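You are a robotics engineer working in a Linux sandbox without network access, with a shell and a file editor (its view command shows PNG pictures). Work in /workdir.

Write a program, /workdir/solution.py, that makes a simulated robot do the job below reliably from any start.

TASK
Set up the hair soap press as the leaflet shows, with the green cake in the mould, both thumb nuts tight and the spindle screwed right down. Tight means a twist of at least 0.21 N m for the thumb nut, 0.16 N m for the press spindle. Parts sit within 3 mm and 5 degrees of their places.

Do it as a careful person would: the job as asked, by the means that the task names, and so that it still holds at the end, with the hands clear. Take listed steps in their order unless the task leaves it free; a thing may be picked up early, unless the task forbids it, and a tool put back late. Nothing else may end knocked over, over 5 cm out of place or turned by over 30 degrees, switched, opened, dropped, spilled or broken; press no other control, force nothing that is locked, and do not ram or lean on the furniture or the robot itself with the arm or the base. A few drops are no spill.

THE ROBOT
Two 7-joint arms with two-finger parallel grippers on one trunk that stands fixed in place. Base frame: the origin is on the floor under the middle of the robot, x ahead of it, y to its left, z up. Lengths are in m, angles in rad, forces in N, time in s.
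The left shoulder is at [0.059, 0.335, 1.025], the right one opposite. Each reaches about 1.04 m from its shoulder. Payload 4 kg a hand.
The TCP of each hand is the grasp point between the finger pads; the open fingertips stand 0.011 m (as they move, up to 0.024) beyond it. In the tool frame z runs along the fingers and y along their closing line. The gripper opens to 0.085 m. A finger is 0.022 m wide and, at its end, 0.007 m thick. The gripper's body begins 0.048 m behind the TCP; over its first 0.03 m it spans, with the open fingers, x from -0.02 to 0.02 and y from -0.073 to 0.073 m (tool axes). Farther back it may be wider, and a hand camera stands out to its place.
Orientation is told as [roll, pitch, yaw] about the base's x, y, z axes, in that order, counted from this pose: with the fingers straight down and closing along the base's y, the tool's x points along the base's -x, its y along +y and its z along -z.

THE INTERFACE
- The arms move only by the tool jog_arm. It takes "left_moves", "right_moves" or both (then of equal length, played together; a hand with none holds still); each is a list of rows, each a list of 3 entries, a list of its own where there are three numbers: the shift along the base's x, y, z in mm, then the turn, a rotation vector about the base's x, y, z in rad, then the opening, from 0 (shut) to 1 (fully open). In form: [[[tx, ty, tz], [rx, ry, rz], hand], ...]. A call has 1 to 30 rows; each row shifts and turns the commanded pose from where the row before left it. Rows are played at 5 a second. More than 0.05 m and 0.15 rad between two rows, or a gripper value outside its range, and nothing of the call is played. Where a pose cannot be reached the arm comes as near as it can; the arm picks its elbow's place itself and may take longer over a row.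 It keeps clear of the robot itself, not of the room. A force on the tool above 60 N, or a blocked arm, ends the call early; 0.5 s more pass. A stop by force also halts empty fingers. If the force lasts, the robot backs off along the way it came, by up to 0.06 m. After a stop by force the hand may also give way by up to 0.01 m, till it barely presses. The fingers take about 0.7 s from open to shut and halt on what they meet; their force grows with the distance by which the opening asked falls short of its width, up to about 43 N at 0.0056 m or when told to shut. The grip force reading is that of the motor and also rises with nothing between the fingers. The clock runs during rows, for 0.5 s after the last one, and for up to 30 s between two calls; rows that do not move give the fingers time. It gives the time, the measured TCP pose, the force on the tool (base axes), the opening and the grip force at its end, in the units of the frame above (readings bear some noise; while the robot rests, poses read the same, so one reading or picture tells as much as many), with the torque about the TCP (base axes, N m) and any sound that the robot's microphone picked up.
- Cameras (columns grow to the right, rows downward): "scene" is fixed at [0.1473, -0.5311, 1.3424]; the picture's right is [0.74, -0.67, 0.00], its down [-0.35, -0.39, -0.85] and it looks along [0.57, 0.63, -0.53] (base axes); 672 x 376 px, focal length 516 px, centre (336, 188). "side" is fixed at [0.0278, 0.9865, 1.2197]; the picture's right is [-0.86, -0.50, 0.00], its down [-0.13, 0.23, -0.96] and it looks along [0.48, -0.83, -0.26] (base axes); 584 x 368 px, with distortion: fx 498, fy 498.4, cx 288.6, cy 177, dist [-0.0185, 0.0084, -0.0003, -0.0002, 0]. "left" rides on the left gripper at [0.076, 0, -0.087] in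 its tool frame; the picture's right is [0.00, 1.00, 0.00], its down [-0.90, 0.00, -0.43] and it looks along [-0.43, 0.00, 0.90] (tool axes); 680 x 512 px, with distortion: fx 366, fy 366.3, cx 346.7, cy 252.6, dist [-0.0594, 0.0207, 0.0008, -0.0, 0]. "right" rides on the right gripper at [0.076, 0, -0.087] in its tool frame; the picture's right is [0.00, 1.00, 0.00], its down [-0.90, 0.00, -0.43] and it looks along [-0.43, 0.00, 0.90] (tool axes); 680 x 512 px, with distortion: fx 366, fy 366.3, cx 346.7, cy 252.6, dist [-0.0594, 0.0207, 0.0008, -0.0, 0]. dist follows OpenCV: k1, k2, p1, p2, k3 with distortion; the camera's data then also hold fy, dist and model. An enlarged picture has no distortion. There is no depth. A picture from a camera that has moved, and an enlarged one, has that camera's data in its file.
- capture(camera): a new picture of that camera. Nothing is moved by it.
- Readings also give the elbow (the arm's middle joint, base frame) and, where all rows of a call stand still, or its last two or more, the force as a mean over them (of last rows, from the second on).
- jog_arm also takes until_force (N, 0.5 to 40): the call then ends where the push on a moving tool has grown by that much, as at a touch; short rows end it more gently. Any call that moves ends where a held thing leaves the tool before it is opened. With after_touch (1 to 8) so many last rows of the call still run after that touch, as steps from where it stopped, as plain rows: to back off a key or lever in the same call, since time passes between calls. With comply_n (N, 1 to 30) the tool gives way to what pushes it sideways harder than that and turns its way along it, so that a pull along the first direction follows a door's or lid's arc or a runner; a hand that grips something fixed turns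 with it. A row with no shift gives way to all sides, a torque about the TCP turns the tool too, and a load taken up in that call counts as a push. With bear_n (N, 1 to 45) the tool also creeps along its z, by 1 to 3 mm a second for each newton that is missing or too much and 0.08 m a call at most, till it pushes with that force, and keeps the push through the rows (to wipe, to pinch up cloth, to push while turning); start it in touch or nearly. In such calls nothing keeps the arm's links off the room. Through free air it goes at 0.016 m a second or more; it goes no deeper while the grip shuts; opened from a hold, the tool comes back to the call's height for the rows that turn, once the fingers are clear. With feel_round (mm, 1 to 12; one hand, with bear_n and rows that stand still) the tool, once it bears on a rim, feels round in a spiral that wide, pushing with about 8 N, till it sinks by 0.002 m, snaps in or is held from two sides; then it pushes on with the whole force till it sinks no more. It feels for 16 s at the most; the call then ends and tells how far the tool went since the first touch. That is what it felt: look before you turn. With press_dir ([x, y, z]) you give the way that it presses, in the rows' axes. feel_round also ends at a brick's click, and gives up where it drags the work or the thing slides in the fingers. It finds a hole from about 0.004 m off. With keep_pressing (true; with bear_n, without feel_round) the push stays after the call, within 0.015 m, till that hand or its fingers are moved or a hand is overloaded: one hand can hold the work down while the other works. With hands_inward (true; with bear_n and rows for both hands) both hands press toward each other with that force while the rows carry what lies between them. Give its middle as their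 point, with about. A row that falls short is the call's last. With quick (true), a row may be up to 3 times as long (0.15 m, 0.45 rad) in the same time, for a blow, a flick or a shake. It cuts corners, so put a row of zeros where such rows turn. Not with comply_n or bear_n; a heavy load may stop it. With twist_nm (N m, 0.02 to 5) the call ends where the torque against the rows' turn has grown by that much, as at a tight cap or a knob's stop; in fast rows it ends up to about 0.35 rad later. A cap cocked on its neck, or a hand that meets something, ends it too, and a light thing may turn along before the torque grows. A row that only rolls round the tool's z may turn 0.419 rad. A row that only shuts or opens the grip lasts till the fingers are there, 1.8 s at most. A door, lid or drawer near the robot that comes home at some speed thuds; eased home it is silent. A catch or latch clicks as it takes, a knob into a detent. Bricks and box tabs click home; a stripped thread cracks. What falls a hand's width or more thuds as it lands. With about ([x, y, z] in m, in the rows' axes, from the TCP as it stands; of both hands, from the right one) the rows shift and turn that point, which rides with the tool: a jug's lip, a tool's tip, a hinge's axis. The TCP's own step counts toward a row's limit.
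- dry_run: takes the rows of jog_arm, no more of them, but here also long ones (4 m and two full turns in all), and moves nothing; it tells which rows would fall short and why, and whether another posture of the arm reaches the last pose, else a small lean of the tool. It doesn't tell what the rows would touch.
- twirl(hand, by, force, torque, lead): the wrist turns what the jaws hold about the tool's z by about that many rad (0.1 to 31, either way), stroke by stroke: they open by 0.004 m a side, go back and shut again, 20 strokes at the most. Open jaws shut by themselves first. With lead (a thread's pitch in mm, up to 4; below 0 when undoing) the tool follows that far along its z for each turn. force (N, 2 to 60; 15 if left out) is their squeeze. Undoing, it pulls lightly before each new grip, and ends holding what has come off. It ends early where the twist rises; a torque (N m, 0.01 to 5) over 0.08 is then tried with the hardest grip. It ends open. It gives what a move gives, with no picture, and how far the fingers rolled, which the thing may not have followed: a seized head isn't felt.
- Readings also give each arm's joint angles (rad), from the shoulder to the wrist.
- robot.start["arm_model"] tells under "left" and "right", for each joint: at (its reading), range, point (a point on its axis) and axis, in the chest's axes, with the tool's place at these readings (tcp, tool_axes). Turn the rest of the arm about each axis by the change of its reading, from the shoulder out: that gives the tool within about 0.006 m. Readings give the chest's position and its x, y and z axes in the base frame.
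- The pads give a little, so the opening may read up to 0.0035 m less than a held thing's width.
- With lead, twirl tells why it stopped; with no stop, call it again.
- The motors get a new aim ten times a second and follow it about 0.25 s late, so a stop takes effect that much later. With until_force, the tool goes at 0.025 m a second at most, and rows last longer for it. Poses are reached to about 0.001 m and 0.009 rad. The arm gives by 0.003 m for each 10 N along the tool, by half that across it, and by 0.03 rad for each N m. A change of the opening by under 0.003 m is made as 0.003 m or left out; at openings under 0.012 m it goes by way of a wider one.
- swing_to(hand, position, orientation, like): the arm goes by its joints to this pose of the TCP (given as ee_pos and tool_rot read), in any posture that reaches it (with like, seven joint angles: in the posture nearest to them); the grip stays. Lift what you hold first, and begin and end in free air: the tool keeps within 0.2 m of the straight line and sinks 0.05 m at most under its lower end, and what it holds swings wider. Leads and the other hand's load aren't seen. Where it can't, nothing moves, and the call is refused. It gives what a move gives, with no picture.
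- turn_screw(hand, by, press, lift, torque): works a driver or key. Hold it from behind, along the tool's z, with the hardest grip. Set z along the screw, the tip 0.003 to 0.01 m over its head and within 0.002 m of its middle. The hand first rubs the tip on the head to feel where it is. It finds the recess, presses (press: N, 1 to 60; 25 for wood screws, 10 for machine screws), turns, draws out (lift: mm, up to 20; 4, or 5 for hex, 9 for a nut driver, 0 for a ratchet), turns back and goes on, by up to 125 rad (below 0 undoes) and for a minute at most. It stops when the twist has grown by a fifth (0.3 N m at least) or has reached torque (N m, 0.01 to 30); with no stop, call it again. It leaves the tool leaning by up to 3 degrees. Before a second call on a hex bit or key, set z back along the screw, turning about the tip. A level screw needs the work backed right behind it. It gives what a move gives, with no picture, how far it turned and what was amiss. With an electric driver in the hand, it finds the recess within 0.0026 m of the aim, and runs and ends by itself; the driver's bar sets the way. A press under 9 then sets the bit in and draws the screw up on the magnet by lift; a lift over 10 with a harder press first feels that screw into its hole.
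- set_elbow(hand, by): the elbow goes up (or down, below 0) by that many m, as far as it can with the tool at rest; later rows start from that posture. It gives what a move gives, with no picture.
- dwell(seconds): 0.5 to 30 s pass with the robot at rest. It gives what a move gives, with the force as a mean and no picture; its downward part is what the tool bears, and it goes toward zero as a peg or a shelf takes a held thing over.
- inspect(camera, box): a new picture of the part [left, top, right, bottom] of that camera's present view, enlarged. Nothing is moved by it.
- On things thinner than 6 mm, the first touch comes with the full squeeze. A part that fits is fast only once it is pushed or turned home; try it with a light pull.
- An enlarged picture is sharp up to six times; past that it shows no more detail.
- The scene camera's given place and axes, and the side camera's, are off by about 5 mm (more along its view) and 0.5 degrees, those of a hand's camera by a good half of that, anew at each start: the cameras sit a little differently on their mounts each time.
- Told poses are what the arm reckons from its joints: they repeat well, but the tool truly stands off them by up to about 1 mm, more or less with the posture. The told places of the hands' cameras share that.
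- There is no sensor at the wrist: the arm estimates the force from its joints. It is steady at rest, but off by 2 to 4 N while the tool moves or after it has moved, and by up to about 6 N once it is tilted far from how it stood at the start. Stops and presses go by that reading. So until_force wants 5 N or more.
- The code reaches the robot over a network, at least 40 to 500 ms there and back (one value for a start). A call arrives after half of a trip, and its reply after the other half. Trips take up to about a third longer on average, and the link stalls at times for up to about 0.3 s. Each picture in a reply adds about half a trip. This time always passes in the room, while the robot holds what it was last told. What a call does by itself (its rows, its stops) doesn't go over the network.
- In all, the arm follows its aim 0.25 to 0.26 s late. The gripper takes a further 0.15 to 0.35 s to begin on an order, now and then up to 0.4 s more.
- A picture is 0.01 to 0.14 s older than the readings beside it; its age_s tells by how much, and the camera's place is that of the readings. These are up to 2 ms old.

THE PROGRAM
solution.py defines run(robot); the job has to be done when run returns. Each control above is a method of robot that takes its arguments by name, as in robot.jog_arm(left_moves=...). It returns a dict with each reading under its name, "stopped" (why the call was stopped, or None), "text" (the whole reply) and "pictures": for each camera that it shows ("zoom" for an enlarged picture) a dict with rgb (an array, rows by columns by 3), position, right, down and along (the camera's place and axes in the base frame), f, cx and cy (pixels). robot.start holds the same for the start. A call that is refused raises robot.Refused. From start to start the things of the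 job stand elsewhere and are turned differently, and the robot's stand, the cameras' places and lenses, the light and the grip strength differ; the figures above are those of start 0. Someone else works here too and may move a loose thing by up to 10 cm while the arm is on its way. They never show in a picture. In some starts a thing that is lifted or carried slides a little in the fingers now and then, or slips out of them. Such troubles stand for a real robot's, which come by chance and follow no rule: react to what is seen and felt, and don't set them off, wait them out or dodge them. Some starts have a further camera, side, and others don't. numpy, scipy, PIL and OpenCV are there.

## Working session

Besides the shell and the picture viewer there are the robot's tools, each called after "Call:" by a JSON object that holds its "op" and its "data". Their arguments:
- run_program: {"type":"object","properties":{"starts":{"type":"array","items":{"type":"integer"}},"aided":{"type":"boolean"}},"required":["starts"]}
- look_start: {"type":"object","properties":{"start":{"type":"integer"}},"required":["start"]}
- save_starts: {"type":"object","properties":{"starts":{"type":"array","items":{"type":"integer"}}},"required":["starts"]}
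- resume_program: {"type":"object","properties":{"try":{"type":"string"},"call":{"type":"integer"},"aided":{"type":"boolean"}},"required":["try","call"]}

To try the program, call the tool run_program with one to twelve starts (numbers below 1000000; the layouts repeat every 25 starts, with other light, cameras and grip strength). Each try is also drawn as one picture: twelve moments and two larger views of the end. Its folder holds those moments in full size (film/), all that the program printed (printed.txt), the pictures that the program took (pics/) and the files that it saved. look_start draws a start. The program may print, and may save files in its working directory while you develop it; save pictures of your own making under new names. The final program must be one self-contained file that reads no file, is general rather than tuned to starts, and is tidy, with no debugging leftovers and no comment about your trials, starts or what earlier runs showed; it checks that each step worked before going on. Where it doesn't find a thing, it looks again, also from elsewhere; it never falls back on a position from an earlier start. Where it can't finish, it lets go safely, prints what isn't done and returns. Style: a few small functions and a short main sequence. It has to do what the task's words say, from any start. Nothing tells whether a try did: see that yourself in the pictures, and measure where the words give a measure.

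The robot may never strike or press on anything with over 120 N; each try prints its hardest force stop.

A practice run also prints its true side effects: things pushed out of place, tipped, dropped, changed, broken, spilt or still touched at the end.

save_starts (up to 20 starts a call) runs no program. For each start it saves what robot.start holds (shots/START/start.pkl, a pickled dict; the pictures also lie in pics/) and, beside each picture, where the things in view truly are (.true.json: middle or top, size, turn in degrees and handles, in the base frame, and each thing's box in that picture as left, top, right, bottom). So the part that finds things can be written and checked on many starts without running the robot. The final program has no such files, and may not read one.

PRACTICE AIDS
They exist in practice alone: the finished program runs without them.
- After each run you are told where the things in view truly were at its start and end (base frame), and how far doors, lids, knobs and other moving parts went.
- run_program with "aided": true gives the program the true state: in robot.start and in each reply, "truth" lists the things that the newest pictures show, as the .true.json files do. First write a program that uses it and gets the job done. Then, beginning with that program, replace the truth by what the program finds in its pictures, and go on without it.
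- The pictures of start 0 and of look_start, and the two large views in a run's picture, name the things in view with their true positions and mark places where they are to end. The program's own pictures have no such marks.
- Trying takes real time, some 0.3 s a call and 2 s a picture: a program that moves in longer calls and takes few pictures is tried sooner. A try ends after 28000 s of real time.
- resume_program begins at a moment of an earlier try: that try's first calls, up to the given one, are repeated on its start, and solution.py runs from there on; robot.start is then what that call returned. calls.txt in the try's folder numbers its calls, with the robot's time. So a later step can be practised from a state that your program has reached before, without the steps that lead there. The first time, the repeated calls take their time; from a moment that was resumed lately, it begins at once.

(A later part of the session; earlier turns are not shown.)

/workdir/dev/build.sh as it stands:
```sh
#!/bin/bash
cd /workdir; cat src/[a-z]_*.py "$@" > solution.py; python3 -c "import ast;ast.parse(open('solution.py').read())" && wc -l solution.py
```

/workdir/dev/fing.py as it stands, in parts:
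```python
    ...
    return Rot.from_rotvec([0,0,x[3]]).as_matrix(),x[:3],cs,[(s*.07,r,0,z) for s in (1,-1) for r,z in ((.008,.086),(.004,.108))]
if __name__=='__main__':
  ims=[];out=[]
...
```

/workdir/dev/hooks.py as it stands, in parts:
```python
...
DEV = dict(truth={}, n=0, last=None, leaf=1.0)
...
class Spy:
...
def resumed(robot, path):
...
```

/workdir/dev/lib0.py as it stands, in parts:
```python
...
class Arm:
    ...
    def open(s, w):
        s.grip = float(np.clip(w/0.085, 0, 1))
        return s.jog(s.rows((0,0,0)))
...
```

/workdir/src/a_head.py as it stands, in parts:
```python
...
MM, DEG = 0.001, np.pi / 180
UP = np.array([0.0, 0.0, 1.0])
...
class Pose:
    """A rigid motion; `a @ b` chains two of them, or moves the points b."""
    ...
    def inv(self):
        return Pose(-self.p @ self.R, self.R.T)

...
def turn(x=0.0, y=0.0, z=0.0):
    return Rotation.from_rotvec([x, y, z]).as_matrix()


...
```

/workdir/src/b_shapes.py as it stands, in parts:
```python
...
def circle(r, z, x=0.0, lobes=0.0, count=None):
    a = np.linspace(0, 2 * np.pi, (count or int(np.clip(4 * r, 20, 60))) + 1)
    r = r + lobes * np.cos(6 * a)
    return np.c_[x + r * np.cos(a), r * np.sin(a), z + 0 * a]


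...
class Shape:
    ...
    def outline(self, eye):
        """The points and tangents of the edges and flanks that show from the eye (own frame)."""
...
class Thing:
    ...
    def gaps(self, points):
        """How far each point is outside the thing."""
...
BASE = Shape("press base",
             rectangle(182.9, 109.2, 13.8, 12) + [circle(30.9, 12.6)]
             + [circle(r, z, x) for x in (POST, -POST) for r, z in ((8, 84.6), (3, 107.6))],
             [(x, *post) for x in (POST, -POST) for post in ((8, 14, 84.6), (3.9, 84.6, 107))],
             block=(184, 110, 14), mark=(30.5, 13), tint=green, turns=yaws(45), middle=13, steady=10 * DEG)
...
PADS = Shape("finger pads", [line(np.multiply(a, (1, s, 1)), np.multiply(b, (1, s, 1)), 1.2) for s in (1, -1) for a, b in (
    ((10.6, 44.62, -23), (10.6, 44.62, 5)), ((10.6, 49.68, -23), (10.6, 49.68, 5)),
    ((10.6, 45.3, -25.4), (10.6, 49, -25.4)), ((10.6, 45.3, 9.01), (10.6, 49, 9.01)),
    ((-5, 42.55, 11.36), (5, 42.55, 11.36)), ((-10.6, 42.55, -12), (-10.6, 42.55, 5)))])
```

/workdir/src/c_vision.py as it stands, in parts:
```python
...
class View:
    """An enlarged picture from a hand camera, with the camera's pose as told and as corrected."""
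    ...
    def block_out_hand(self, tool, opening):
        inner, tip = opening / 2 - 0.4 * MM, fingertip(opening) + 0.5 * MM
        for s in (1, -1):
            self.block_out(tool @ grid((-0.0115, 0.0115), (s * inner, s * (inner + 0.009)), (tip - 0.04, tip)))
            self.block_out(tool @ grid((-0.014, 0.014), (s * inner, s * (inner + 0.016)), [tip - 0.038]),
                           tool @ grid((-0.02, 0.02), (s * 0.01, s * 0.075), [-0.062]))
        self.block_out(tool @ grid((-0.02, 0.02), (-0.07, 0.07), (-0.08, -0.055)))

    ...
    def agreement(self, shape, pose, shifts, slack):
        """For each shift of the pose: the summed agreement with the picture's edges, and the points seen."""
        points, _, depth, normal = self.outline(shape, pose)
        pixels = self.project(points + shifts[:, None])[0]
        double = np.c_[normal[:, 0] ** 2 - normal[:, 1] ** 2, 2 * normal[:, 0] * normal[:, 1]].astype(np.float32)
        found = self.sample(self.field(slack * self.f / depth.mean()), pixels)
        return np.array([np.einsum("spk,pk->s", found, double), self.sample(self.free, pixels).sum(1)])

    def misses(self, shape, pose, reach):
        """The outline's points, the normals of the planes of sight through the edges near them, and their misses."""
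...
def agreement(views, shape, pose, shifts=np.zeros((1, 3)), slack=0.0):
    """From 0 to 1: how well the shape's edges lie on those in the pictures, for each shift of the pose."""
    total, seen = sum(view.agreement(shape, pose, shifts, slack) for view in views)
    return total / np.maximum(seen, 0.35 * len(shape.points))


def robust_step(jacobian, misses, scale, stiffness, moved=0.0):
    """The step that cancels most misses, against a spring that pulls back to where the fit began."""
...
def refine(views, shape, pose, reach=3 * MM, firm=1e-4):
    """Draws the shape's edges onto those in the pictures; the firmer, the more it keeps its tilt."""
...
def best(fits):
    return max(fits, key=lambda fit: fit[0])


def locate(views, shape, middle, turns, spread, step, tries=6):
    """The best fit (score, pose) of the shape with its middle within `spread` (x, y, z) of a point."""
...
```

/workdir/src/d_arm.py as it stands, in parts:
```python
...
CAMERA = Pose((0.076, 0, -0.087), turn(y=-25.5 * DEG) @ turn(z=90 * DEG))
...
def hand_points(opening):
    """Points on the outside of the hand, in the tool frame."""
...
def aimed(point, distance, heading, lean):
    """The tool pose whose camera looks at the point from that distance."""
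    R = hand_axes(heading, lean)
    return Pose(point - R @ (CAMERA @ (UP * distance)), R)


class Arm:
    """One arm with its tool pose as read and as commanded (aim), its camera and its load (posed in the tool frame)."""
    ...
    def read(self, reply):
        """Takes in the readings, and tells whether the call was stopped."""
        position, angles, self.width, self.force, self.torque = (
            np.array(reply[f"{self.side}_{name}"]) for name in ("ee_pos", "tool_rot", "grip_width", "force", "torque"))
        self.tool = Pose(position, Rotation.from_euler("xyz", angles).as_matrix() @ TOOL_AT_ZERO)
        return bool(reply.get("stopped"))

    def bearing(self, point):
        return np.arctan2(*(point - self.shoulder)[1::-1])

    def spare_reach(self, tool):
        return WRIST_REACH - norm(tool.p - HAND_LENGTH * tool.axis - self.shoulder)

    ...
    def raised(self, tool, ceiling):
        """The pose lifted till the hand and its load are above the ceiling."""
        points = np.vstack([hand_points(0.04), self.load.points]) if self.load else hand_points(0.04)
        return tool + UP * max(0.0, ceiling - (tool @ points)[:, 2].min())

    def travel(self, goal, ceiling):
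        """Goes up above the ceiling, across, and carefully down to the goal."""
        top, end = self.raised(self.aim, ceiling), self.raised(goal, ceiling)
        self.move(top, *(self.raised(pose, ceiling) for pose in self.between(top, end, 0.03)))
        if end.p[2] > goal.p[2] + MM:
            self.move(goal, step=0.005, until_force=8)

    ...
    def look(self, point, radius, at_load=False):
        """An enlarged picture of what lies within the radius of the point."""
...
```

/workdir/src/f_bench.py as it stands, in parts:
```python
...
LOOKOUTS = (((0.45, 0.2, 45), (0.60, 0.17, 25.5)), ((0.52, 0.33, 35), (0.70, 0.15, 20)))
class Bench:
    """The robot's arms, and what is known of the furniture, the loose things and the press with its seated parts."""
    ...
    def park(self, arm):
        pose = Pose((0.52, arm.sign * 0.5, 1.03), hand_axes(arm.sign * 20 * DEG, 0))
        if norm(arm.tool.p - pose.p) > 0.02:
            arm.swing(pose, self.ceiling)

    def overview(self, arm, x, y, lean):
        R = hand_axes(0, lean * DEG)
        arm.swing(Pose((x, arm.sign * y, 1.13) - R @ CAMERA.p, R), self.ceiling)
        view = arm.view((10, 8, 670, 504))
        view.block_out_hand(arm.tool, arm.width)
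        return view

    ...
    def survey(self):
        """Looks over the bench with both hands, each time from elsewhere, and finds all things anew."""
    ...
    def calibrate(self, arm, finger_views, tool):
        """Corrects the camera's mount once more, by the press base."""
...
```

```bash
cd /workdir && cat > dev/x4.py <<'E'
def run(robot):
    robot = Spy(robot)
    bench = Bench(robot); DEV["bench"] = bench
    data = []
    view0 = Arm.view
    def view(self, box):
        r = self.robot.inspect(camera=self.side, box=[int(k) for k in box])
        pic = dict(r["pictures"]["zoom"]); v = View(pic, self.mount)
        pic["rgb"] = cv2.imencode(".jpg", pic["rgb"], [cv2.IMWRITE_JPEG_QUALITY, 97])[1]
        L = DEV["last"]
        data.append(dict(tag=DEV.get("tag"), side=self.side, pic=pic, p=self.tool.p, R=self.tool.R, w=self.width, q=L[self.side + "_joint angles"], chest=(L["chest position"], L["chest axes"])))
        return v
    Arm.view = view
    for arm in bench.arms:
        DEV["tag"] = "over"; bench.overview(arm, *LOOKOUTS[0][0])
        DEV["tag"] = "finger"; arm.calibrate()
    DEV["tag"] = "survey"; bench.survey()
    base = bench.press[0]
    for arm in bench.arms:
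        bench.park(bench.arms[arm is bench.arms[0]])
        DEV["tag"] = "base"
        pt = base.pose @ (0, 0, 0.05)
        for h, lean, d in ((0, 52, .27), (0, 28, .27), (0, 28, .19), (0, 28, .36), (40, 36, .27), (80, 30, .27), (120, 10, .27), (40, 36, .19), (-40, 36, .19), (-40, 36, .27), (-80, 30, .27), (-120, 10, .27), (0, 12, .22), (0, 45, .18)):
            tool = arm.raised(aimed(pt, d, arm.bearing(pt) + h * DEG, lean * DEG), bench.ceiling)
            if arm.spare_reach(tool) < 0 or bench.furniture[2].gaps(tool @ hand_points(0.085)).min() < 0.02:
                print("skip", arm.side, h, lean, d); continue
            arm.travel(tool, bench.ceiling); arm.look(pt, 0.105)
        DEV["tag"] = "finger2"; m = arm.mount; arm.calibrate(); arm.mount = m
    pickle.dump(dict(data=data, model=robot.start["arm_model"], truth=DEV["truth"], base=(base.pose.p, base.pose.R)), open("data.pkl", "wb"))
E
dev/build.sh dev/hooks.py dev/x4.py
```

```text
1154 solution.py
```

Call:
{"op": "run_program", "data": {"starts": [8,1,4,7], "aided": true}}

```text
start 8: the program ran to its end; ended at 139 s after 68 calls; force stops 0; side effects: none; picture: runs/020_start8/film.png
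truly, at the start (base frame, m): press base middle [0.718, -0.065, 0.808], turned -175.0 degrees; flower die middle [0.648, 0.08, 0.763], turned -42.0 degrees; mould ring middle [0.79, 0.064, 0.776], turned -105.0 degrees; soap cake middle [0.616, 0.192, 0.761], turned -102.0 degrees; press piston middle [0.76, 0.162, 0.77], turned -31.0 degrees; press bridge middle [0.565, -0.089, 0.761], turned -88.0 degrees; thumb nut middle [0.556, -0.228, 0.761], turned -154.0 degrees; thumb nut middle [0.581, -0.317, 0.761], turned 82.0 degrees; press spindle middle [0.727, -0.257, 0.788], turned -92.0 degrees
truly, at the end (base frame, m): press base middle [0.718, -0.065, 0.808], turned -175.0 degrees; flower die middle [0.648, 0.08, 0.763], turned -42.0 degrees; mould ring middle [0.79, 0.064, 0.776], turned -105.0 degrees; soap cake middle [0.616, 0.192, 0.761], turned -102.0 degrees; press piston middle [0.76, 0.162, 0.77], turned -31.0 degrees; press bridge middle [0.565, -0.089, 0.761], turned -88.0 degrees; thumb nut middle [0.556, -0.228, 0.761], turned -154.0 degrees; thumb nut middle [0.581, -0.317, 0.761], turned 82.0 degrees; press spindle middle [0.727, -0.257, 0.788], turned -92.0 degrees; work board middle [0.777, -0.078, 0.749], turned -92.0 degrees; parts stand middle [0.727, -0.257, 0.766], turned -92.0 degrees; leaflet middle [0.94, -0.083, 0.887], turned -92.0 degrees; shampoo bar middle [0.638, -0.39, 0.755], turned -94.0 degrees; hair oil carton middle [0.758, -0.385, 0.756], turned -94.0 degrees; green mailer left inner wall middle [0.658, -0.501, 0.746], turned to 0.0 degrees (shut 90.0, open 0.0)
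truly, parts that move: green mailer left inner wall turns from 90 (shut) to 0 (open) degrees: 0 at the start, 0 to 0 on the way, 0 at the end; green mailer left front ear turns from 90 (shut) to 0 (open) degrees: -0 at the start, -0 to -0 on the way, -0 at the end; green mailer left wall top turns from 90 (shut) to 0 (open) degrees: 0 at the start, 0 to 0 on the way, 0 at the end; green mailer left outer wall turns from 90 (shut) to 0 (open) degrees: -0 at the start, -0 to -0 on the way, -0 at the end; green mailer front wall turns from 90 (shut) to 0 (open) degrees: 0 at the start, 0 to 0 on the way, 0 at the end; green mailer left back ear turns from 90 (shut) to 0 (open) degrees: 0 at the start, 0 to 0 on the way, 0 at the end
calibrated left 0.8711134433746338
calibrated right 0.8684584617614746
survey press base 0.61 [718 -66 807] tilt 0.0 err [ 0.5 -0.7 -1. ] tilt 0
survey press bridge 0.88 [565 -90 760] tilt 0.0 err [ 0.5 -1.3 -1. ] tilt 0
survey flower die 0.78 [649  79 762] tilt 0.0 err [ 0.6 -0.5 -1.2] tilt 0
survey press piston 0.70 [761 162 768] tilt 0.0 err [ 1.1 -0.4 -1.9] tilt 0
survey soap cake 0.67 [617 191 758] tilt 16.2 err [ 1.  -1.  -2.6] tilt 16
survey mould ring 0.67 [790  62 774] tilt 3.5 err [ 0.3 -1.6 -2. ] tilt 0
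survey thumb nut 0.84 [ 557 -229  760] tilt 0.0 err [ 0.9 -1.4 -1.5] tilt 0
survey thumb nut 0.77 [ 582 -319  759] tilt 0.0 err [ 0.6 -1.6 -1.9] tilt 0
survey hair oil carton 0.73 [ 759 -386  755] tilt 0.0 err [ 0.7 -1.  -1.1] tilt 0
survey shampoo bar 0.77 [ 639 -392  752] tilt 0.0 err [ 1.3 -1.8 -2.7] tilt 0
survey parts stand 0.46 [ 727 -258  765] tilt 0.0 err [ 0.4 -1.1 -0.8] tilt 0
survey press spindle 0.67 [ 728 -259  786] tilt 0.0 err [ 0.9 -1.8 -1.6] tilt 0
skip left 80 30 0.27
skip left 120 10 0.27
skip left -80 30 0.27
skip left -120 10 0.27
skip left 0 12 0.22
calibrated left 0.8635452270507813
skip right 80 30 0.27
skip right 120 10 0.27
skip right -80 30 0.27
skip right -120 10 0.27
calibrated right 0.8794167995452881

start 1: the program ran to its end; ended at 131 s after 70 calls; force stops 0; side effects: none; picture: runs/020_start1/film.png
truly, at the start (base frame, m): press base middle [0.714, -0.029, 0.808], turned -86.0 degrees; flower die middle [0.711, 0.232, 0.761], turned -114.0 degrees; mould ring middle [0.709, 0.126, 0.776], turned -86.0 degrees; soap cake middle [0.616, 0.121, 0.765], turned 166.0 degrees; press piston middle [0.554, 0.222, 0.767], turned 16.0 degrees; press bridge middle [0.59, -0.037, 0.761], turned -86.0 degrees; thumb nut middle [0.542, -0.108, 0.761], turned -41.0 degrees; thumb nut middle [0.572, -0.219, 0.761], turned -169.0 degrees; press spindle middle [0.692, -0.184, 0.769], turned 76.0 degrees; shampoo bar middle [0.638, -0.34, 0.755], turned -94.0 degrees
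truly, at the end (base frame, m): press base middle [0.714, -0.029, 0.808], turned -86.0 degrees; flower die middle [0.711, 0.232, 0.761], turned -114.0 degrees; mould ring middle [0.709, 0.126, 0.776], turned -86.0 degrees; soap cake middle [0.616, 0.121, 0.765], turned 166.0 degrees; press piston middle [0.554, 0.222, 0.767], turned 16.0 degrees; press bridge middle [0.59, -0.037, 0.761], turned -86.0 degrees; thumb nut middle [0.542, -0.108, 0.761], turned -41.0 degrees; thumb nut middle [0.572, -0.219, 0.761], turned -169.0 degrees; press spindle middle [0.692, -0.184, 0.769], turned 76.0 degrees; work board middle [0.779, -0.024, 0.749], turned -86.0 degrees; parts stand middle [0.746, -0.207, 0.766], turned -86.0 degrees; leaflet middle [0.943, -0.014, 0.887], turned -86.0 degrees; shampoo bar middle [0.638, -0.34, 0.755], turned -94.0 degrees; hair oil carton middle [0.758, -0.335, 0.756], turned -94.0 degrees; green mailer left inner wall middle [0.658, -0.451, 0.746], turned to 0.0 degrees (shut 90.0, open 0.0)
truly, parts that move: green mailer left inner wall turns from 90 (shut) to 0 (open) degrees: 0 at the start, 0 to 0 on the way, 0 at the end; green mailer left wall top turns from 90 (shut) to 0 (open) degrees: 0 at the start, 0 to 0 on the way, 0 at the end; green mailer left front ear turns from 90 (shut) to 0 (open) degrees: -0 at the start, -0 to -0 on the way, -0 at the end; green mailer left outer wall turns from 90 (shut) to 0 (open) degrees: -0 at the start, -0 to -0 on the way, -0 at the end; green mailer front wall turns from 90 (shut) to 0 (open) degrees: 0 at the start, 0 to 0 on the way, 0 at the end
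calibrated left 0.8671964168548584
calibrated right 0.8868573665618896
survey press base 0.58 [714 -29 809] tilt 0.0 err [0.2 0.3 1. ] tilt 0
survey press bridge 0.84 [591 -37 760] tilt 0.0 err [ 1.  -0.2 -0.6] tilt 0
survey flower die 0.77 [713 231 761] tilt 13.4 err [ 2.1 -1.   0.3] tilt 14
survey press piston 0.70 [555 221 767] tilt 18.7 err [ 1.3 -0.9 -0.4] tilt 18
survey soap cake 0.76 [617 121 764] tilt 4.7 err [ 1.4 -0.4 -0.8] tilt 0
survey mould ring 0.67 [708 123 776] tilt 8.8 err [-1.  -2.8 -0.2] tilt 0
survey thumb nut 0.84 [ 573 -220  761] tilt 0.0 err [ 0.6 -0.6 -0.3] tilt 0
survey thumb nut 0.80 [ 543 -108  761] tilt 0.0 err [ 0.8 -0.3  0.2] tilt 0
survey hair oil carton 0.80 [484 379 757] tilt 0.0 err [-273.6  713.8    0.9] tilt 0
survey shampoo bar 0.79 [ 639 -341  753] tilt 0.0 err [ 1.  -1.1 -2.2] tilt 0
survey parts stand 0.83 [ 747 -207  765] tilt 0.0 err [ 0.7 -0.2 -0.8] tilt 0
survey press spindle 0.37 [ 672 -196  771] tilt 3.9 err [-20.  -11.6   2. ] tilt 65
skip left 80 30 0.27
skip left 120 10 0.27
skip left -80 30 0.27
skip left -120 10 0.27
calibrated left 0.8611588478088379
skip right 80 30 0.27
skip right 120 10 0.27
skip right -80 30 0.27
skip right -120 10 0.27
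calibrated right 0.85899977684021

start 4: the program ran to its end; ended at 146 s after 72 calls; force stops 0; side effects: none; picture: runs/020_start4/film.png
truly, at the start (base frame, m): press base middle [0.718, 0.137, 0.808], turned -89.0 degrees; flower die middle [0.543, 0.358, 0.763], turned 19.0 degrees; mould ring middle [0.72, 0.292, 0.776], turned -89.0 degrees; soap cake middle [0.654, 0.39, 0.764], turned -166.0 degrees; press piston middle [0.743, 0.399, 0.767], turned -88.0 degrees; press bridge middle [0.594, 0.134, 0.761], turned -89.0 degrees; thumb nut middle [0.606, -0.006, 0.761], turned -52.0 degrees; thumb nut middle [0.667, -0.053, 0.761], turned -148.0 degrees; press spindle middle [0.737, -0.111, 0.775], turned -22.0 degrees; shampoo bar middle [0.638, -0.19, 0.755], turned -94.0 degrees; parts stand middle [0.742, -0.043, 0.766], turned -89.0 degrees; green mailer left inner wall middle [0.658, -0.301, 0.746], turned to 0.0 degrees (shut 90.0, open 0.0); hair oil carton middle [0.758, -0.185, 0.756], turned -94.0 degrees; green mailer left front ear middle [0.571, -0.38, 0.746], turned to -0.0 degrees (shut 90.0, open 0.0); green mailer left wall top middle [0.658, -0.335, 0.746], turned to 0.0 degrees (shut 90.0, open 0.0)
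truly, at the end (base frame, m): press base middle [0.718, 0.137, 0.808], turned -89.0 degrees; flower die middle [0.543, 0.358, 0.763], turned 19.0 degrees; mould ring middle [0.72, 0.292, 0.776], turned -89.0 degrees; soap cake middle [0.654, 0.39, 0.764], turned -166.0 degrees; press piston middle [0.743, 0.399, 0.767], turned -88.0 degrees; press bridge middle [0.594, 0.134, 0.761], turned -89.0 degrees; thumb nut middle [0.606, -0.006, 0.761], turned -52.0 degrees; thumb nut middle [0.667, -0.053, 0.761], turned -148.0 degrees; press spindle middle [0.737, -0.111, 0.775], turned -22.0 degrees; work board middle [0.783, 0.138, 0.749], turned -89.0 degrees; parts stand middle [0.742, -0.043, 0.766], turned -89.0 degrees; leaflet middle [0.947, 0.141, 0.887], turned -89.0 degrees; shampoo bar middle [0.638, -0.19, 0.755], turned -94.0 degrees; hair oil carton middle [0.758, -0.185, 0.756], turned -94.0 degrees; green mailer left inner wall middle [0.658, -0.301, 0.746], turned to 0.0 degrees (shut 90.0, open 0.0)
truly, parts that move: green mailer left inner wall turns from 90 (shut) to 0 (open) degrees: 0 at the start, 0 to 0 on the way, 0 at the end; green mailer left front ear turns from 90 (shut) to 0 (open) degrees: -0 at the start, -0 to -0 on the way, -0 at the end; green mailer left wall top turns from 90 (shut) to 0 (open) degrees: 0 at the start, 0 to 0 on the way, 0 at the end; green mailer left outer wall turns from 90 (shut) to 0 (open) degrees: -0 at the start, -0 to -0 on the way, -0 at the end; green mailer front wall turns from 90 (shut) to 0 (open) degrees: 0 at the start, 0 to 0 on the way, 0 at the end; green mailer right front ear turns from 90 (shut) to 0 (open) degrees: -0 at the start, -0 to -0 on the way, -0 at the end; green mailer right outer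 wall turns from 90 (shut) to 0 (open) degrees: -0 at the start, -0 to -0 on the way, -0 at the end
calibrated left 0.861854362487793
calibrated right 0.8882482051849365
survey press base 0.50 [719 136 807] tilt 0.0 err [ 1.  -1.2 -0.7] tilt 0
survey press bridge 0.83 [595 132 762] tilt 0.0 err [ 0.7 -1.7  0.7] tilt 0
survey flower die 0.77 [545 356 765] tilt 0.0 err [ 1.6 -2.   1.5] tilt 0
survey press piston 0.61 [744 397 767] tilt 16.0 err [ 0.6 -2.3  0.3] tilt 17
survey soap cake 0.53 [655 388 764] tilt 29.2 err [ 1.3 -2.3  0.1] tilt 27
survey mould ring 0.65 [721 290 777] tilt 0.0 err [ 1.  -2.4  1.3] tilt 0
survey thumb nut 0.71 [669 -54 762] tilt 10.1 err [ 2.1 -1.   1.2] tilt 0
survey thumb nut 0.71 [607  -7 762] tilt 0.0 err [ 1.3 -1.2  1.1] tilt 0
survey hair oil carton 0.61 [723 -45 768] tilt 4.2 err [-35.2 140.   11.6] tilt 0
survey shampoo bar 0.76 [ 637 -191  755] tilt 0.0 err [-0.5 -0.9 -0.3] tilt 0
survey parts stand 0.71 [744 -45 768] tilt 0.0 err [ 2.5 -1.6  2.5] tilt 0
survey press spindle 0.27 [712 285 793] tilt 8.6 err [-25.1 395.8  17.6] tilt 90
skip left 120 10 0.27
skip left -120 10 0.27
calibrated left 0.8545565128326416
skip right 80 30 0.27
skip right 120 10 0.27
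   [65 joints right] [ 1.02  1.01  0.46  0.93  0.13  0.85 -0.98] elbow [0.2529, -0.029, 1.2469]
   [67 joints right] [ 1.03  0.94  0.46  0.91  0.14  0.94 -0.96] elbow [0.239, -0.0401, 1.2721]
skip right -80 30 0.27
skip right -120 10 0.27
skip right 0 12 0.22
calibrated right 0.8589469432830811

start 7: the program ran to its end; ended at 149 s after 70 calls; force stops 0; side effects: none; picture: runs/020_start7/film.png
truly, at the start (base frame, m): press base middle [0.702, 0.025, 0.808], turned -91.0 degrees; flower die middle [0.546, 0.174, 0.763], turned -43.0 degrees; mould ring middle [0.71, 0.18, 0.776], turned -91.0 degrees; soap cake middle [0.63, 0.252, 0.765], turned 11.0 degrees; press piston middle [0.759, 0.268, 0.77], turned 28.0 degrees; press bridge middle [0.577, 0.028, 0.761], turned -91.0 degrees; thumb nut middle [0.615, -0.113, 0.761], turned -91.0 degrees; thumb nut middle [0.536, -0.134, 0.761], turned -14.0 degrees; press spindle middle [0.657, -0.135, 0.775], turned 86.0 degrees; shampoo bar middle [0.638, -0.29, 0.755], turned -94.0 degrees; parts stand middle [0.719, -0.155, 0.766], turned -91.0 degrees
truly, at the end (base frame, m): press base middle [0.702, 0.025, 0.808], turned -91.0 degrees; flower die middle [0.546, 0.174, 0.763], turned -43.0 degrees; mould ring middle [0.71, 0.18, 0.776], turned -91.0 degrees; soap cake middle [0.63, 0.252, 0.765], turned 11.0 degrees; press piston middle [0.759, 0.268, 0.77], turned 28.0 degrees; press bridge middle [0.577, 0.028, 0.761], turned -91.0 degrees; thumb nut middle [0.615, -0.113, 0.761], turned -91.0 degrees; thumb nut middle [0.536, -0.134, 0.761], turned -14.0 degrees; press spindle middle [0.657, -0.135, 0.775], turned 86.0 degrees; work board middle [0.767, 0.024,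 0.749], turned -91.0 degrees; parts stand middle [0.719, -0.155, 0.766], turned -91.0 degrees; leaflet middle [0.931, 0.021, 0.887], turned -91.0 degrees; shampoo bar middle [0.638, -0.29, 0.755], turned -94.0 degrees; hair oil carton middle [0.758, -0.285, 0.756], turned -94.0 degrees; green mailer left inner wall middle [0.658, -0.401, 0.746], turned to 0.0 degrees (shut 90.0, open 0.0)
truly, parts that move: green mailer left inner wall turns from 90 (shut) to 0 (open) degrees: 0 at the start, 0 to 0 on the way, 0 at the end; green mailer left front ear turns from 90 (shut) to 0 (open) degrees: -0 at the start, -0 to -0 on the way, -0 at the end; green mailer left wall top turns from 90 (shut) to 0 (open) degrees: 0 at the start, 0 to 0 on the way, 0 at the end; green mailer left outer wall turns from 90 (shut) to 0 (open) degrees: -0 at the start, -0 to -0 on the way, -0 at the end; green mailer front wall turns from 90 (shut) to 0 (open) degrees: 0 at the start, 0 to 0 on the way, 0 at the end; green mailer right front ear turns from 90 (shut) to 0 (open) degrees: -0 at the start, -0 to -0 on the way, -0 at the end
calibrated left 0.8569555759429932
calibrated right 0.85835862159729
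survey press base 0.60 [702  26 810] tilt 0.0 err [-0.   1.   1.8] tilt 0
survey press bridge 0.88 [578  29 761] tilt 0.0 err [0.7 0.6 0.2] tilt 0
survey flower die 0.80 [547 174 765] tilt 0.0 err [0.7 0.3 2.5] tilt 0
survey press piston 0.67 [759 268 770] tilt 0.0 err [0.2 0.1 0.1] tilt 0
survey soap cake 0.74 [630 251 763] tilt 2.8 err [ 0.3 -0.7 -2.5] tilt 0
survey mould ring 0.68 [710 180 778] tilt 0.0 err [-0.1  0.1  1.8] tilt 0
survey thumb nut 0.80 [ 537 -132  761] tilt 0.0 err [0.9 1.6 0.3] tilt 0
survey thumb nut 0.78 [ 615 -112  762] tilt 0.0 err [0.2 1.3 0.7] tilt 0
survey hair oil carton 0.85 [ 484 -355  761] tilt 0.0 err [-274.2  -70.1    4.6] tilt 0
survey shampoo bar 0.79 [ 640 -289  754] tilt 0.0 err [ 1.7  1.1 -1. ] tilt 0
survey parts stand 0.84 [ 719 -154  768] tilt 0.0 err [-0.3  1.2  2.1] tilt 0
survey press spindle 0.26 [484 338 784] tilt 71.9 err [-173.2  473.4    8.9] tilt 90
skip left 80 30 0.27
skip left 120 10 0.27
skip left -80 30 0.27
skip left -120 10 0.27
calibrated left 0.8384659290313721
skip right 80 30 0.27
skip right 120 10 0.27
   [61 joints right] [ 1.1   0.89  0.69  1.3  -0.04  0.66 -0.89] elbow [0.214, -0.0399, 1.288]
skip right -80 30 0.27
skip right -120 10 0.27
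calibrated right 0.8628410339355469
```

```bash
cd /workdir && cat > dev/off.py <<'E'
import pickle,time,glob,sys
exec(''.join(l for f in sorted(glob.glob('/workdir/src/[a-g]_*.py')) for l in open(f) if not l.rstrip().endswith('# dev')))
np.set_printoptions(precision=2, suppress=True, linewidth=170)
def kept(path):
    *vs,truth=pickle.load(open(path,'rb')); out=[]
    for d in vs:
        v=View.__new__(View); v.told=v.camera=Pose(d['p'],d['R']); v.f,v.centre=d['f'],d['centre']
        v.rgb=cv2.imdecode(d['rgb'],1).astype(np.float32); v.free=cv2.imdecode(d['free'],0); v.usual=np.median(v.rgb[...,1]); v.fields={}; v.screens=[]
        out.append(v)
    return out,truth
def draw(v,shape,pose,im=None):
    if im is None: im=np.clip(v.rgb*(0.6+0.4*v.free[...,None]),0,255).astype(np.uint8)
    for a in v.outline(shape,pose)[1]: cv2.circle(im,tuple(int(k) for k in np.clip(np.round(a*16),-1e6,1e6)),18,(255,0,255),-1,cv2.LINE_AA,4)
    return im
def save(im,path): cv2.imwrite(path,im[...,::-1])
def load(run):
    d=pickle.load(open(f'/workdir/runs/{run}/data.pkl','rb'))
    for e in d['data']:
        p=e['pic']; p['rgb']=cv2.imdecode(p['rgb'],1)
        if 'dist' in p:
            K=np.array([[p['f'],0,p['cx']-.5],[0,p['fy'],p['cy']-.5],[0,0,1]]); K2=K.copy(); K2[1,1]=p['f']
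            p['rgb']=cv2.undistort(p['rgb'],K,np.array(p['dist']),None,K2)
    d['mount']={}; d['cal']={}
    for side in ('left','right'):
        E=[e for e in d['data'] if e['tag']=='finger' and e['side']==side]
        d['mount'][side]=finger_mount(E) if E else Pose()
    return d
def finger_mount(E):
    V=[View(e['pic'],Pose()) for e in E]; tool=Pose(E[0]['p'],E[0]['R']); cam=V[0].camera
    sc,seen=best(locate(V,PADS,tool@PADS.middle+cam.axis*dz,[tool.R],(6*MM,)*3,1.5*MM) for dz in (-.007,0,.007))
    return cam.inv@tool@seen.inv@cam
def view(d,e):
    v=View(e['pic'],d['mount'][e['side']]); v.block_out_hand(Pose(e['p'],e['R']),e['w']); return v
E
cat > dev/t8.py <<'E'
from off import *
def six(P): return np.r_[P.p/MM, Rotation.from_matrix(P.R).as_rotvec()/DEG]
def bundle(V,base,mount,level=False):
    for reach in np.geomspace(3*MM,0.4*MM,10):
        J,E=[],[]
        for v in V:
            v.camera=v.told@mount
            pts,pl,m=v.misses(BASE,base,reach)
            J.append(np.c_[-np.c_[pl@v.camera.R,np.cross(v.camera.inv@pts,pl@v.camera.R)],pl,np.cross(pts-base.p,pl)]); E.append(m)
        st=np.full(12,1e-6)
        if level: st[9:11]=1e4
        s=robust_step(np.vstack(J),np.concatenate(E),0.3*reach,st)
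        mount,base=mount@Pose(s[:3],turn(*s[3:6])),Pose(base.p+s[6:9],turn(*s[9:])@base.R)
    for v in V: v.camera=v.told@mount
    return mount,base
if __name__=='__main__':
  for s in (8,1,4,7):
    d=load(f'020_start{s}'); t=d['truth']['press base'][0]
    for side in ('left','right'):
        E=[e for e in d['data'] if e['side']==side and e['tag']=='base']
        V=[view(d,e) for e in E]; base=Pose(*d['base']); m0=d['mount'][side]
        m2=finger_mount([e for e in d['data'] if e['side']==side and e['tag']=='finger2'])
        tc=Pose(E[0]['p'],E[0]['R']).inv@V[0].told
        intool=lambda m: six(tc@m@m0.inv@tc.inv)
        print(s,side,'finger2 vs finger (tool frame)',intool(m2))
        def report(tag,m,b):
            P=[]
            for v in V:
                v.camera=v.told@m; q=refine([v],BASE,b,2*MM)
                c=b@np.array([0,0,.05]); dd=(q@np.array([0,0,.05]))-c; r=(c-v.camera.p)/norm(c-v.camera.p); dd-=r*(dd@r); P.append(dd/MM)
            print('  ',tag,'mount',intool(m),'base err',(b.p+UP*.054-t['centre'])/MM,'tilt',np.cross(UP,b.axis)[:2]/DEG,'spread %.2f'%np.sqrt((np.array(P)**2).sum(1).mean()),'score %.2f'%agreement(V,BASE,b)[0])
        b=refine(V,BASE,base,4*MM); report('finger',m0,b)
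        m,b1=bundle(V,b,m0); report('free  ',m,b1)
        m,b1=bundle(V,Pose(b.p,turn(z=b.yaw)),m0,True); report('level ',m,b1)
E
cd dev && time python3 t8.py
```

```text
8 left finger2 vs finger (tool frame) [ 0.29  0.31 -0.59 -0.06  0.02 -0.04]
   finger mount [ 0.  0. -0. -0.  0. -0.] base err [ 0.38 -0.05 -0.21] tilt [-0.04 -0.05] spread 0.23 score 0.68
   free   mount [-0.16  0.15  0.41 -0.05 -0.05  0.03] base err [ 0.2  -0.21 -0.54] tilt [-0.02  0.01] spread 0.18 score 0.68
   level  mount [-0.15  0.15  0.42 -0.06 -0.06  0.07] base err [ 0.21 -0.19 -0.54] tilt [-0. -0.] spread 0.18 score 0.68
8 right finger2 vs finger (tool frame) [ 0.61  0.11 -0.34 -0.03  0.1   0.04]
   finger mount [ 0. -0. -0. -0.  0.  0.] base err [ 0.3  -0.84 -0.22] tilt [-0.06 -0.17] spread 0.44 score 0.67
   free   mount [-0.33  0.69 -0.27  0.01 -0.07  0.08] base err [-0.02 -1.6  -0.43] tilt [-0.07 -0.11] spread 0.19 score 0.68
   level  mount [-0.28  0.74 -0.25  0.   -0.1   0.21] base err [-0.12 -1.55 -0.39] tilt [-0. -0.] spread 0.18 score 0.68
1 left finger2 vs finger (tool frame) [-0.28  0.55 -0.55 -0.03 -0.13 -0.  ]
   finger mount [-0. -0.  0.  0.  0.  0.] base err [ 1.31 -0.35  0.48] tilt [-0.04 -0.24] spread 0.24 score 0.75
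   free   mount [ 0.01 -0.47 -0.04 -0.14 -0.11  0.15] base err [ 1.08 -0.03  0.35] tilt [ 0.01 -0.17] spread 0.16 score 0.75
   level  mount [ 0.14 -0.45  0.09 -0.09 -0.21 -0.02] base err [ 0.89 -0.02  0.24] tilt [-0. -0.] spread 0.19 score 0.75
1 right finger2 vs finger (tool frame) [ 0.2  -0.14  0.    0.03  0.08  0.04]
   finger mount [ 0. -0.  0. -0.  0. -0.] base err [0.62 0.71 1.  ] tilt [ 0.   -0.05] spread 0.49 score 0.74
   free   mount [ 0.07 -0.53  0.74  0.1  -0.04  0.2 ] base err [0.62 1.81 0.61] tilt [ 0.17 -0.04] spread 0.15 score 0.76
   level  mount [ 0.18 -0.46  0.73  0.16 -0.08  0.04] base err [0.57 1.63 0.67] tilt [ 0. -0.] spread 0.14 score 0.76
4 left finger2 vs finger (tool frame) [ 0.   -0.3  -0.11  0.04 -0.18  0.04]
   finger mount [ 0. -0.  0.  0. -0.  0.] base err [ 2.01 -1.24  1.57] tilt [-0.34 -0.19] spread 0.84 score 0.65
   free   mount [-0.32  1.31  0.31  1.24 -0.13 -1.65] base err [ 1.52 -0.58  0.28] tilt [-0.13 -0.1 ] spread 0.53 score 0.69
   level  mount [-0.09  1.32  0.23  1.23 -0.21 -1.6 ] base err [ 1.43 -0.46  0.43] tilt [-0. -0.] spread 0.52 score 0.69
4 right finger2 vs finger (tool frame) [-0.58 -0.16 -0.48  0.11 -0.04 -0.09]
   finger mount [-0.  0.  0. -0. -0. -0.] base err [ 1.62 -0.48  0.06] tilt [ 0.03 -0.08] spread 0.73 score 0.71
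   free   mount [-0.41 -1.12 -0.21  0.18 -0.07 -0.11] base err [ 0.26  0.38 -0.13] tilt [ 0.03 -0.05] spread 0.13 score 0.77
   level  mount [-0.36 -1.14 -0.2   0.17 -0.11 -0.1 ] base err [ 0.2   0.34 -0.12] tilt [ 0. -0.] spread 0.14 score 0.77
7 left finger2 vs finger (tool frame) [ 0.52  0.23  0.31  0.06 -0.   -0.  ]
   finger mount [ 0. -0.  0.  0. -0. -0.] base err [0.56 0.17 0.25] tilt [-0.03 -0.12] spread 0.42 score 0.73
   free   mount [-0.5  -0.04 -0.02 -0.01 -0.17  0.12] base err [-0.17  0.62 -0.33] tilt [ 0.08 -0.01] spread 0.17 score 0.74
   level  mount [-0.52  0.01 -0.    0.03 -0.17  0.01] base err [-0.18  0.53 -0.35] tilt [ 0. -0.] spread 0.16 score 0.75
7 right finger2 vs finger (tool frame) [ 0.26  1.25 -0.21  0.05  0.06  0.02]
   finger mount [-0. -0.  0. -0.  0.  0.] base err [0.78 2.41 1.74] tilt [ 0.2  -0.22] spread 0.25 score 0.77
   free   mount [ 0.25  0.18 -0.36  0.   -0.14  0.22] base err [0.37 2.29 1.86] tilt [ 0.2  -0.01] spread 0.21 score 0.77
   level  mount [ 0.37  0.17 -0.47  0.04 -0.16  0.02] base err [0.35 2.08 1.99] tilt [ 0. -0.] spread 0.21 score 0.77
real	0m19.276s
user	0m18.869s
sys	0m0.452s
```

```bash
cd /workdir/dev && cat > t9.py <<'E'
from t8 import *
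for s in (8,1,4,7):
    d=load(f'020_start{s}')
    for side in ('left','right'):
        E=[e for e in d['data'] if e['side']==side]
        T=np.array([six(Pose(e['p'],e['R']).inv@View(e['pic'],Pose()).told@CAMERA.inv) for e in E])
        print(s,side,'mean',T.mean(0),'sd',T.std(0),'max',abs(T-T.mean(0)).max(0))
        ms=[]
        for tag in ('finger','finger2'):
            F=[dict(e) for e in E if e['tag']==tag]
            V=[View(e['pic'],Pose()) for e in F]
            for v in V: v.told=v.camera=CAMERA
            sc,seen=best(locate(V,PADS,PADS.middle+CAMERA.axis*dz,[np.eye(3)],(6*MM,)*3,1.5*MM) for dz in (-.007,0,.007))
            ms.append(seen)
        print('    fingers in camera, 2nd vs 1st',six(ms[0].inv@ms[1]))
d=load('020_start4'); E=[e for e in d['data'] if e['side']=='left' and e['tag']=='base']; V=[view(d,e) for e in E]; b=refine(V,BASE,Pose(*d['base']),4*MM)
for v,e in zip(V,E):
    q=refine([v],BASE,b,3*MM); print(six(b.inv@q),'%.2f'%agreement([v],BASE,q)[0],e['pic'].get('age_s'),e['q'])
E
python3 t9.py
```

```text
8 left mean [0.34 0.27 1.05 0.03 0.13 0.05] sd [0.14 0.23 0.32 0.06 0.05 0.04] max [0.28 0.4  0.78 0.13 0.12 0.07]
    fingers in camera, 2nd vs 1st [-0.    0.02 -0.   -0.    0.   -0.01]
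8 right mean [ 0.31  0.92  0.44 -0.06  0.14  0.01] sd [0.34 0.22 0.27 0.05 0.07 0.04] max [0.78 0.65 0.61 0.08 0.14 0.08]
    fingers in camera, 2nd vs 1st [ 0.   -0.   -0.01 -0.   -0.   -0.01]
1 left mean [ 0.52 -0.37  0.97  0.09  0.04  0.02] sd [0.24 0.26 0.13 0.04 0.04 0.03] max [0.5  0.57 0.25 0.12 0.06 0.08]
    fingers in camera, 2nd vs 1st [ 0.   -0.01 -0.01  0.   -0.   -0.01]
1 right mean [ 0.84 -0.03  0.92  0.05  0.09 -0.02] sd [0.19 0.39 0.21 0.07 0.03 0.03] max [0.47 0.79 0.37 0.12 0.07 0.07]
    fingers in camera, 2nd vs 1st [-0.   -0.02 -0.02 -0.   -0.   -0.01]
4 left mean [-0.13 -0.48  0.69  0.04  0.02  0.02] sd [0.21 0.23 0.25 0.05 0.05 0.03] max [0.59 0.62 0.46 0.09 0.08 0.06]
    fingers in camera, 2nd vs 1st [-0.   -0.01  0.02 -0.    0.    0.02]
4 right mean [ 0.64 -1.02  0.57  0.01  0.05  0.02] sd [0.41 0.31 0.3  0.04 0.03 0.03] max [0.76 0.77 0.46 0.07 0.09 0.06]
    fingers in camera, 2nd vs 1st [ 0.01  0.01 -0.01  0.    0.    0.01]
7 left mean [-0.18 -0.08  0.35 -0.05 -0.01  0.08] sd [0.3  0.23 0.22 0.04 0.03 0.04] max [0.68 0.51 0.54 0.08 0.06 0.07]
    fingers in camera, 2nd vs 1st [-0.    0.    0.01 -0.    0.    0.01]
7 right mean [-0.   -0.43  0.31 -0.06 -0.04  0.1 ] sd [0.29 0.44 0.19 0.03 0.05 0.04] max [0.61 0.89 0.48 0.1  0.09 0.08]
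    fingers in camera, 2nd vs 1st [ 0.01  0.02 -0.03 -0.   -0.    0.02]
[ 0.42 -0.33  0.68 -0.02  0.   -0.01] 0.60 0.052 [0.632, 0.504, 0.468, 2.173, 0.447, -0.454, -0.538]
[-0.49 -0.03 -0.47 -0.09 -0.04  0.01] 0.76 0.048 [-0.003, 0.618, -0.475, 1.48, 0.485, 0.646, -0.365]
[ 0.1  -0.16 -0.55 -0.15 -0.15  0.06] 0.74 0.043 [0.044, 0.684, -0.396, 1.548, 0.538, 0.503, -0.424]
[-1.39 -0.59 -0.45 -0.27 -0.04 -0.02] 0.77 0.03 [-0.024, 0.532, -0.524, 1.319, 0.386, 0.88, -0.262]
[-0.31 -0.46 -1.12 -0.14  0.03  0.02] 0.74 0.043 [0.562, 0.646, -0.035, 1.442, 0.756, 0.834, -1.454]
[ 0.89 -0.86 -1.58 -0.27 -0.26 -0.01] 0.76 0.044 [0.588, 1.056, 0.058, 0.525, 0.469, 1.609, -1.651]
[ 0.25 -0.35 -1.   -0.16 -0.11  0.03] 0.77 0.045 [0.564, 0.726, 0.007, 1.471, 0.801, 0.73, -1.522]
[ 0.35  0.56  0.13 -0.03  0.16  0.  ] 0.69 0.035 [-0.531, 1.028, -1.112, 1.447, 0.644, 0.667, 0.485]
[-0.16  0.81 -0.1  -0.06  0.15 -0.03] 0.76 0.03 [-0.576, 0.962, -1.173, 1.419, 0.586, 0.764, 0.511]
[ 0.36  1.47 -0.09 -0.1  -0.18  0.01] 0.70 0.044 [-0.202, 1.223, -1.237, 0.501, 0.604, 1.621, 1.358]
[-0.55  0.75 -1.16  0.17 -0.03  0.02] 0.73 0.029 [-0.021, 0.97, -0.801, 0.984, 0.717, 1.204, -0.367]
[ 0.51  0.32 -0.63  0.01  0.04  0.01] 0.70 0.039 [-0.211, 0.726, -0.745, 1.908, 2.019, 0.443, -1.784]
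```

```bash
cd /workdir && cat > dev/x5.py <<'E'
def run(robot):
    bench, robot = resumed(robot, "/workdir/runs/015_start8/state1.pkl")
    arm = bench.arms[1]
    six = lambda P: np.r_[P.p / MM, Rotation.from_matrix(P.R).as_rotvec() / DEG]
    pt = np.array([0.718, -0.065, 0.80])
    for h, lean, d in ((0, 52, .27), (0, 28, .27), (40, 36, .19), (-40, 36, .27), (0, 28, .27), (0, 52, .27)):
        arm.travel(aimed(pt, d, arm.bearing(pt) + h * DEG, lean * DEG), 0.88)
        t0 = arm.tool
        for k in range(3):
            r = robot.inspect(camera="right", box=[300, 200, 400, 275])
            told = View(r["pictures"]["zoom"], Pose()).told
            if k == 0 and h == 0 and lean == 52: print(list(r.keys()))
            print(h, lean, k, "cam in tool", six(arm.tool.inv @ told @ CAMERA.inv), "tool moved", six(t0.inv @ arm.tool)[:3])
            arm.read(robot.dwell(seconds=1))
E
dev/build.sh dev/hooks.py dev/x5.py
```

```text
1139 solution.py
```

Call:
{"op": "resume_program", "data": {"try": "015_start8", "call": 42}}

```text
start 8: the program ran to its end; ended at 169 s after 43 calls; force stops 0; side effects: none; picture: runs/021_start8/film.png
truly, at the start (base frame, m): press base middle [0.718, -0.065, 0.808], turned -175.0 degrees; flower die middle [0.648, 0.08, 0.763], turned -42.0 degrees; mould ring middle [0.79, 0.064, 0.776], turned -105.0 degrees; soap cake middle [0.616, 0.192, 0.761], turned -102.0 degrees; press piston middle [0.76, 0.162, 0.77], turned -31.0 degrees; press bridge middle [0.565, -0.089, 0.761], turned -88.0 degrees; thumb nut middle [0.556, -0.228, 0.761], turned -154.0 degrees; thumb nut middle [0.581, -0.317, 0.761], turned 82.0 degrees; press spindle middle [0.727, -0.257, 0.788], turned -92.0 degrees
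truly, at the end (base frame, m): press base middle [0.718, -0.065, 0.808], turned -175.0 degrees; flower die middle [0.648, 0.08, 0.763], turned -42.0 degrees; mould ring middle [0.79, 0.064, 0.776], turned -105.0 degrees; soap cake middle [0.616, 0.192, 0.761], turned -102.0 degrees; press piston middle [0.76, 0.162, 0.77], turned -31.0 degrees; press bridge middle [0.565, -0.089, 0.761], turned -88.0 degrees; thumb nut middle [0.556, -0.228, 0.761], turned -154.0 degrees; thumb nut middle [0.581, -0.317, 0.761], turned 82.0 degrees; press spindle middle [0.727, -0.257, 0.788], turned -92.0 degrees; work board middle [0.777, -0.078, 0.749], turned -92.0 degrees; parts stand middle [0.727, -0.257, 0.766], turned -92.0 degrees; leaflet middle [0.94, -0.083, 0.887], turned -92.0 degrees; shampoo bar middle [0.638, -0.39, 0.755], turned -94.0 degrees; hair oil carton middle [0.758, -0.385, 0.756], turned -94.0 degrees; green mailer left inner wall middle [0.658, -0.501, 0.746], turned to 0.0 degrees (shut 90.0, open 0.0)
truly, parts that move: green mailer left inner wall turns from 90 (shut) to 0 (open) degrees: 0 at the start, 0 to 0 on the way, 0 at the end
['stopped', 'text', '6.78 times; it has an f, cx and cy of its own', 'pictures']
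0 52 0 cam in tool [ 0.1   0.97  0.18 -0.07  0.14 -0.05] tool moved [0. 0. 0.]
0 52 1 cam in tool [ 0.14  1.03  0.24 -0.11  0.13  0.01] tool moved [-0.08 -0.    0.06]
0 52 2 cam in tool [ 0.08  0.99  0.16 -0.11  0.13  0.01] tool moved [-0.02  0.04  0.13]
0 28 0 cam in tool [-0.01  0.85  0.5  -0.15  0.22  0.  ] tool moved [0. 0. 0.]
0 28 1 cam in tool [ 0.12  0.76  0.48 -0.04  0.14  0.  ] tool moved [-0.07  0.05 -0.15]
0 28 2 cam in tool [ 0.16  0.67  0.5  -0.04  0.15 -0.  ] tool moved [-0.1   0.15 -0.17]
40 36 0 cam in tool [-0.2   0.77 -0.32 -0.14  0.07  0.01] tool moved [0. 0. 0.]
40 36 1 cam in tool [-0.32  0.78 -0.15 -0.14  0.07  0.  ] tool moved [ 0.21  0.09 -0.22]
40 36 2 cam in tool [-0.31  0.79 -0.15 -0.15  0.07  0.  ] tool moved [ 0.21  0.09 -0.22]
-40 36 0 cam in tool [0.79 1.08 0.47 0.05 0.11 0.04] tool moved [0. 0. 0.]
-40 36 1 cam in tool [0.79 1.04 0.6  0.05 0.1  0.03] tool moved [-0.04 -0.06 -0.16]
-40 36 2 cam in tool [0.79 1.05 0.6  0.02 0.1  0.08] tool moved [-0.04 -0.06 -0.16]
0 28 0 cam in tool [ 0.18  0.93  0.48 -0.    0.12 -0.  ] tool moved [0. 0. 0.]
0 28 1 cam in tool [ 0.12  1.13  0.45 -0.13  0.13 -0.  ] tool moved [-0.02 -0.22 -0.01]
0 28 2 cam in tool [ 0.15  1.04  0.46 -0.13  0.13 -0.01] tool moved [-0.02 -0.22 -0.01]
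['stopped', 'text', '6.78 times; it has an f, cx and cy of its own', 'pictures']
0 52 0 cam in tool [-0.04  1.06  0.41 -0.08  0.11 -0.02] tool moved [0. 0. 0.]
0 52 1 cam in tool [ 0.03  0.97  0.35 -0.13  0.21  0.01] tool moved [-0.02  0.04  0.13]
0 52 2 cam in tool [ 0.03  0.97  0.35 -0.12  0.21  0.01] tool moved [-0.02  0.04  0.13]
```

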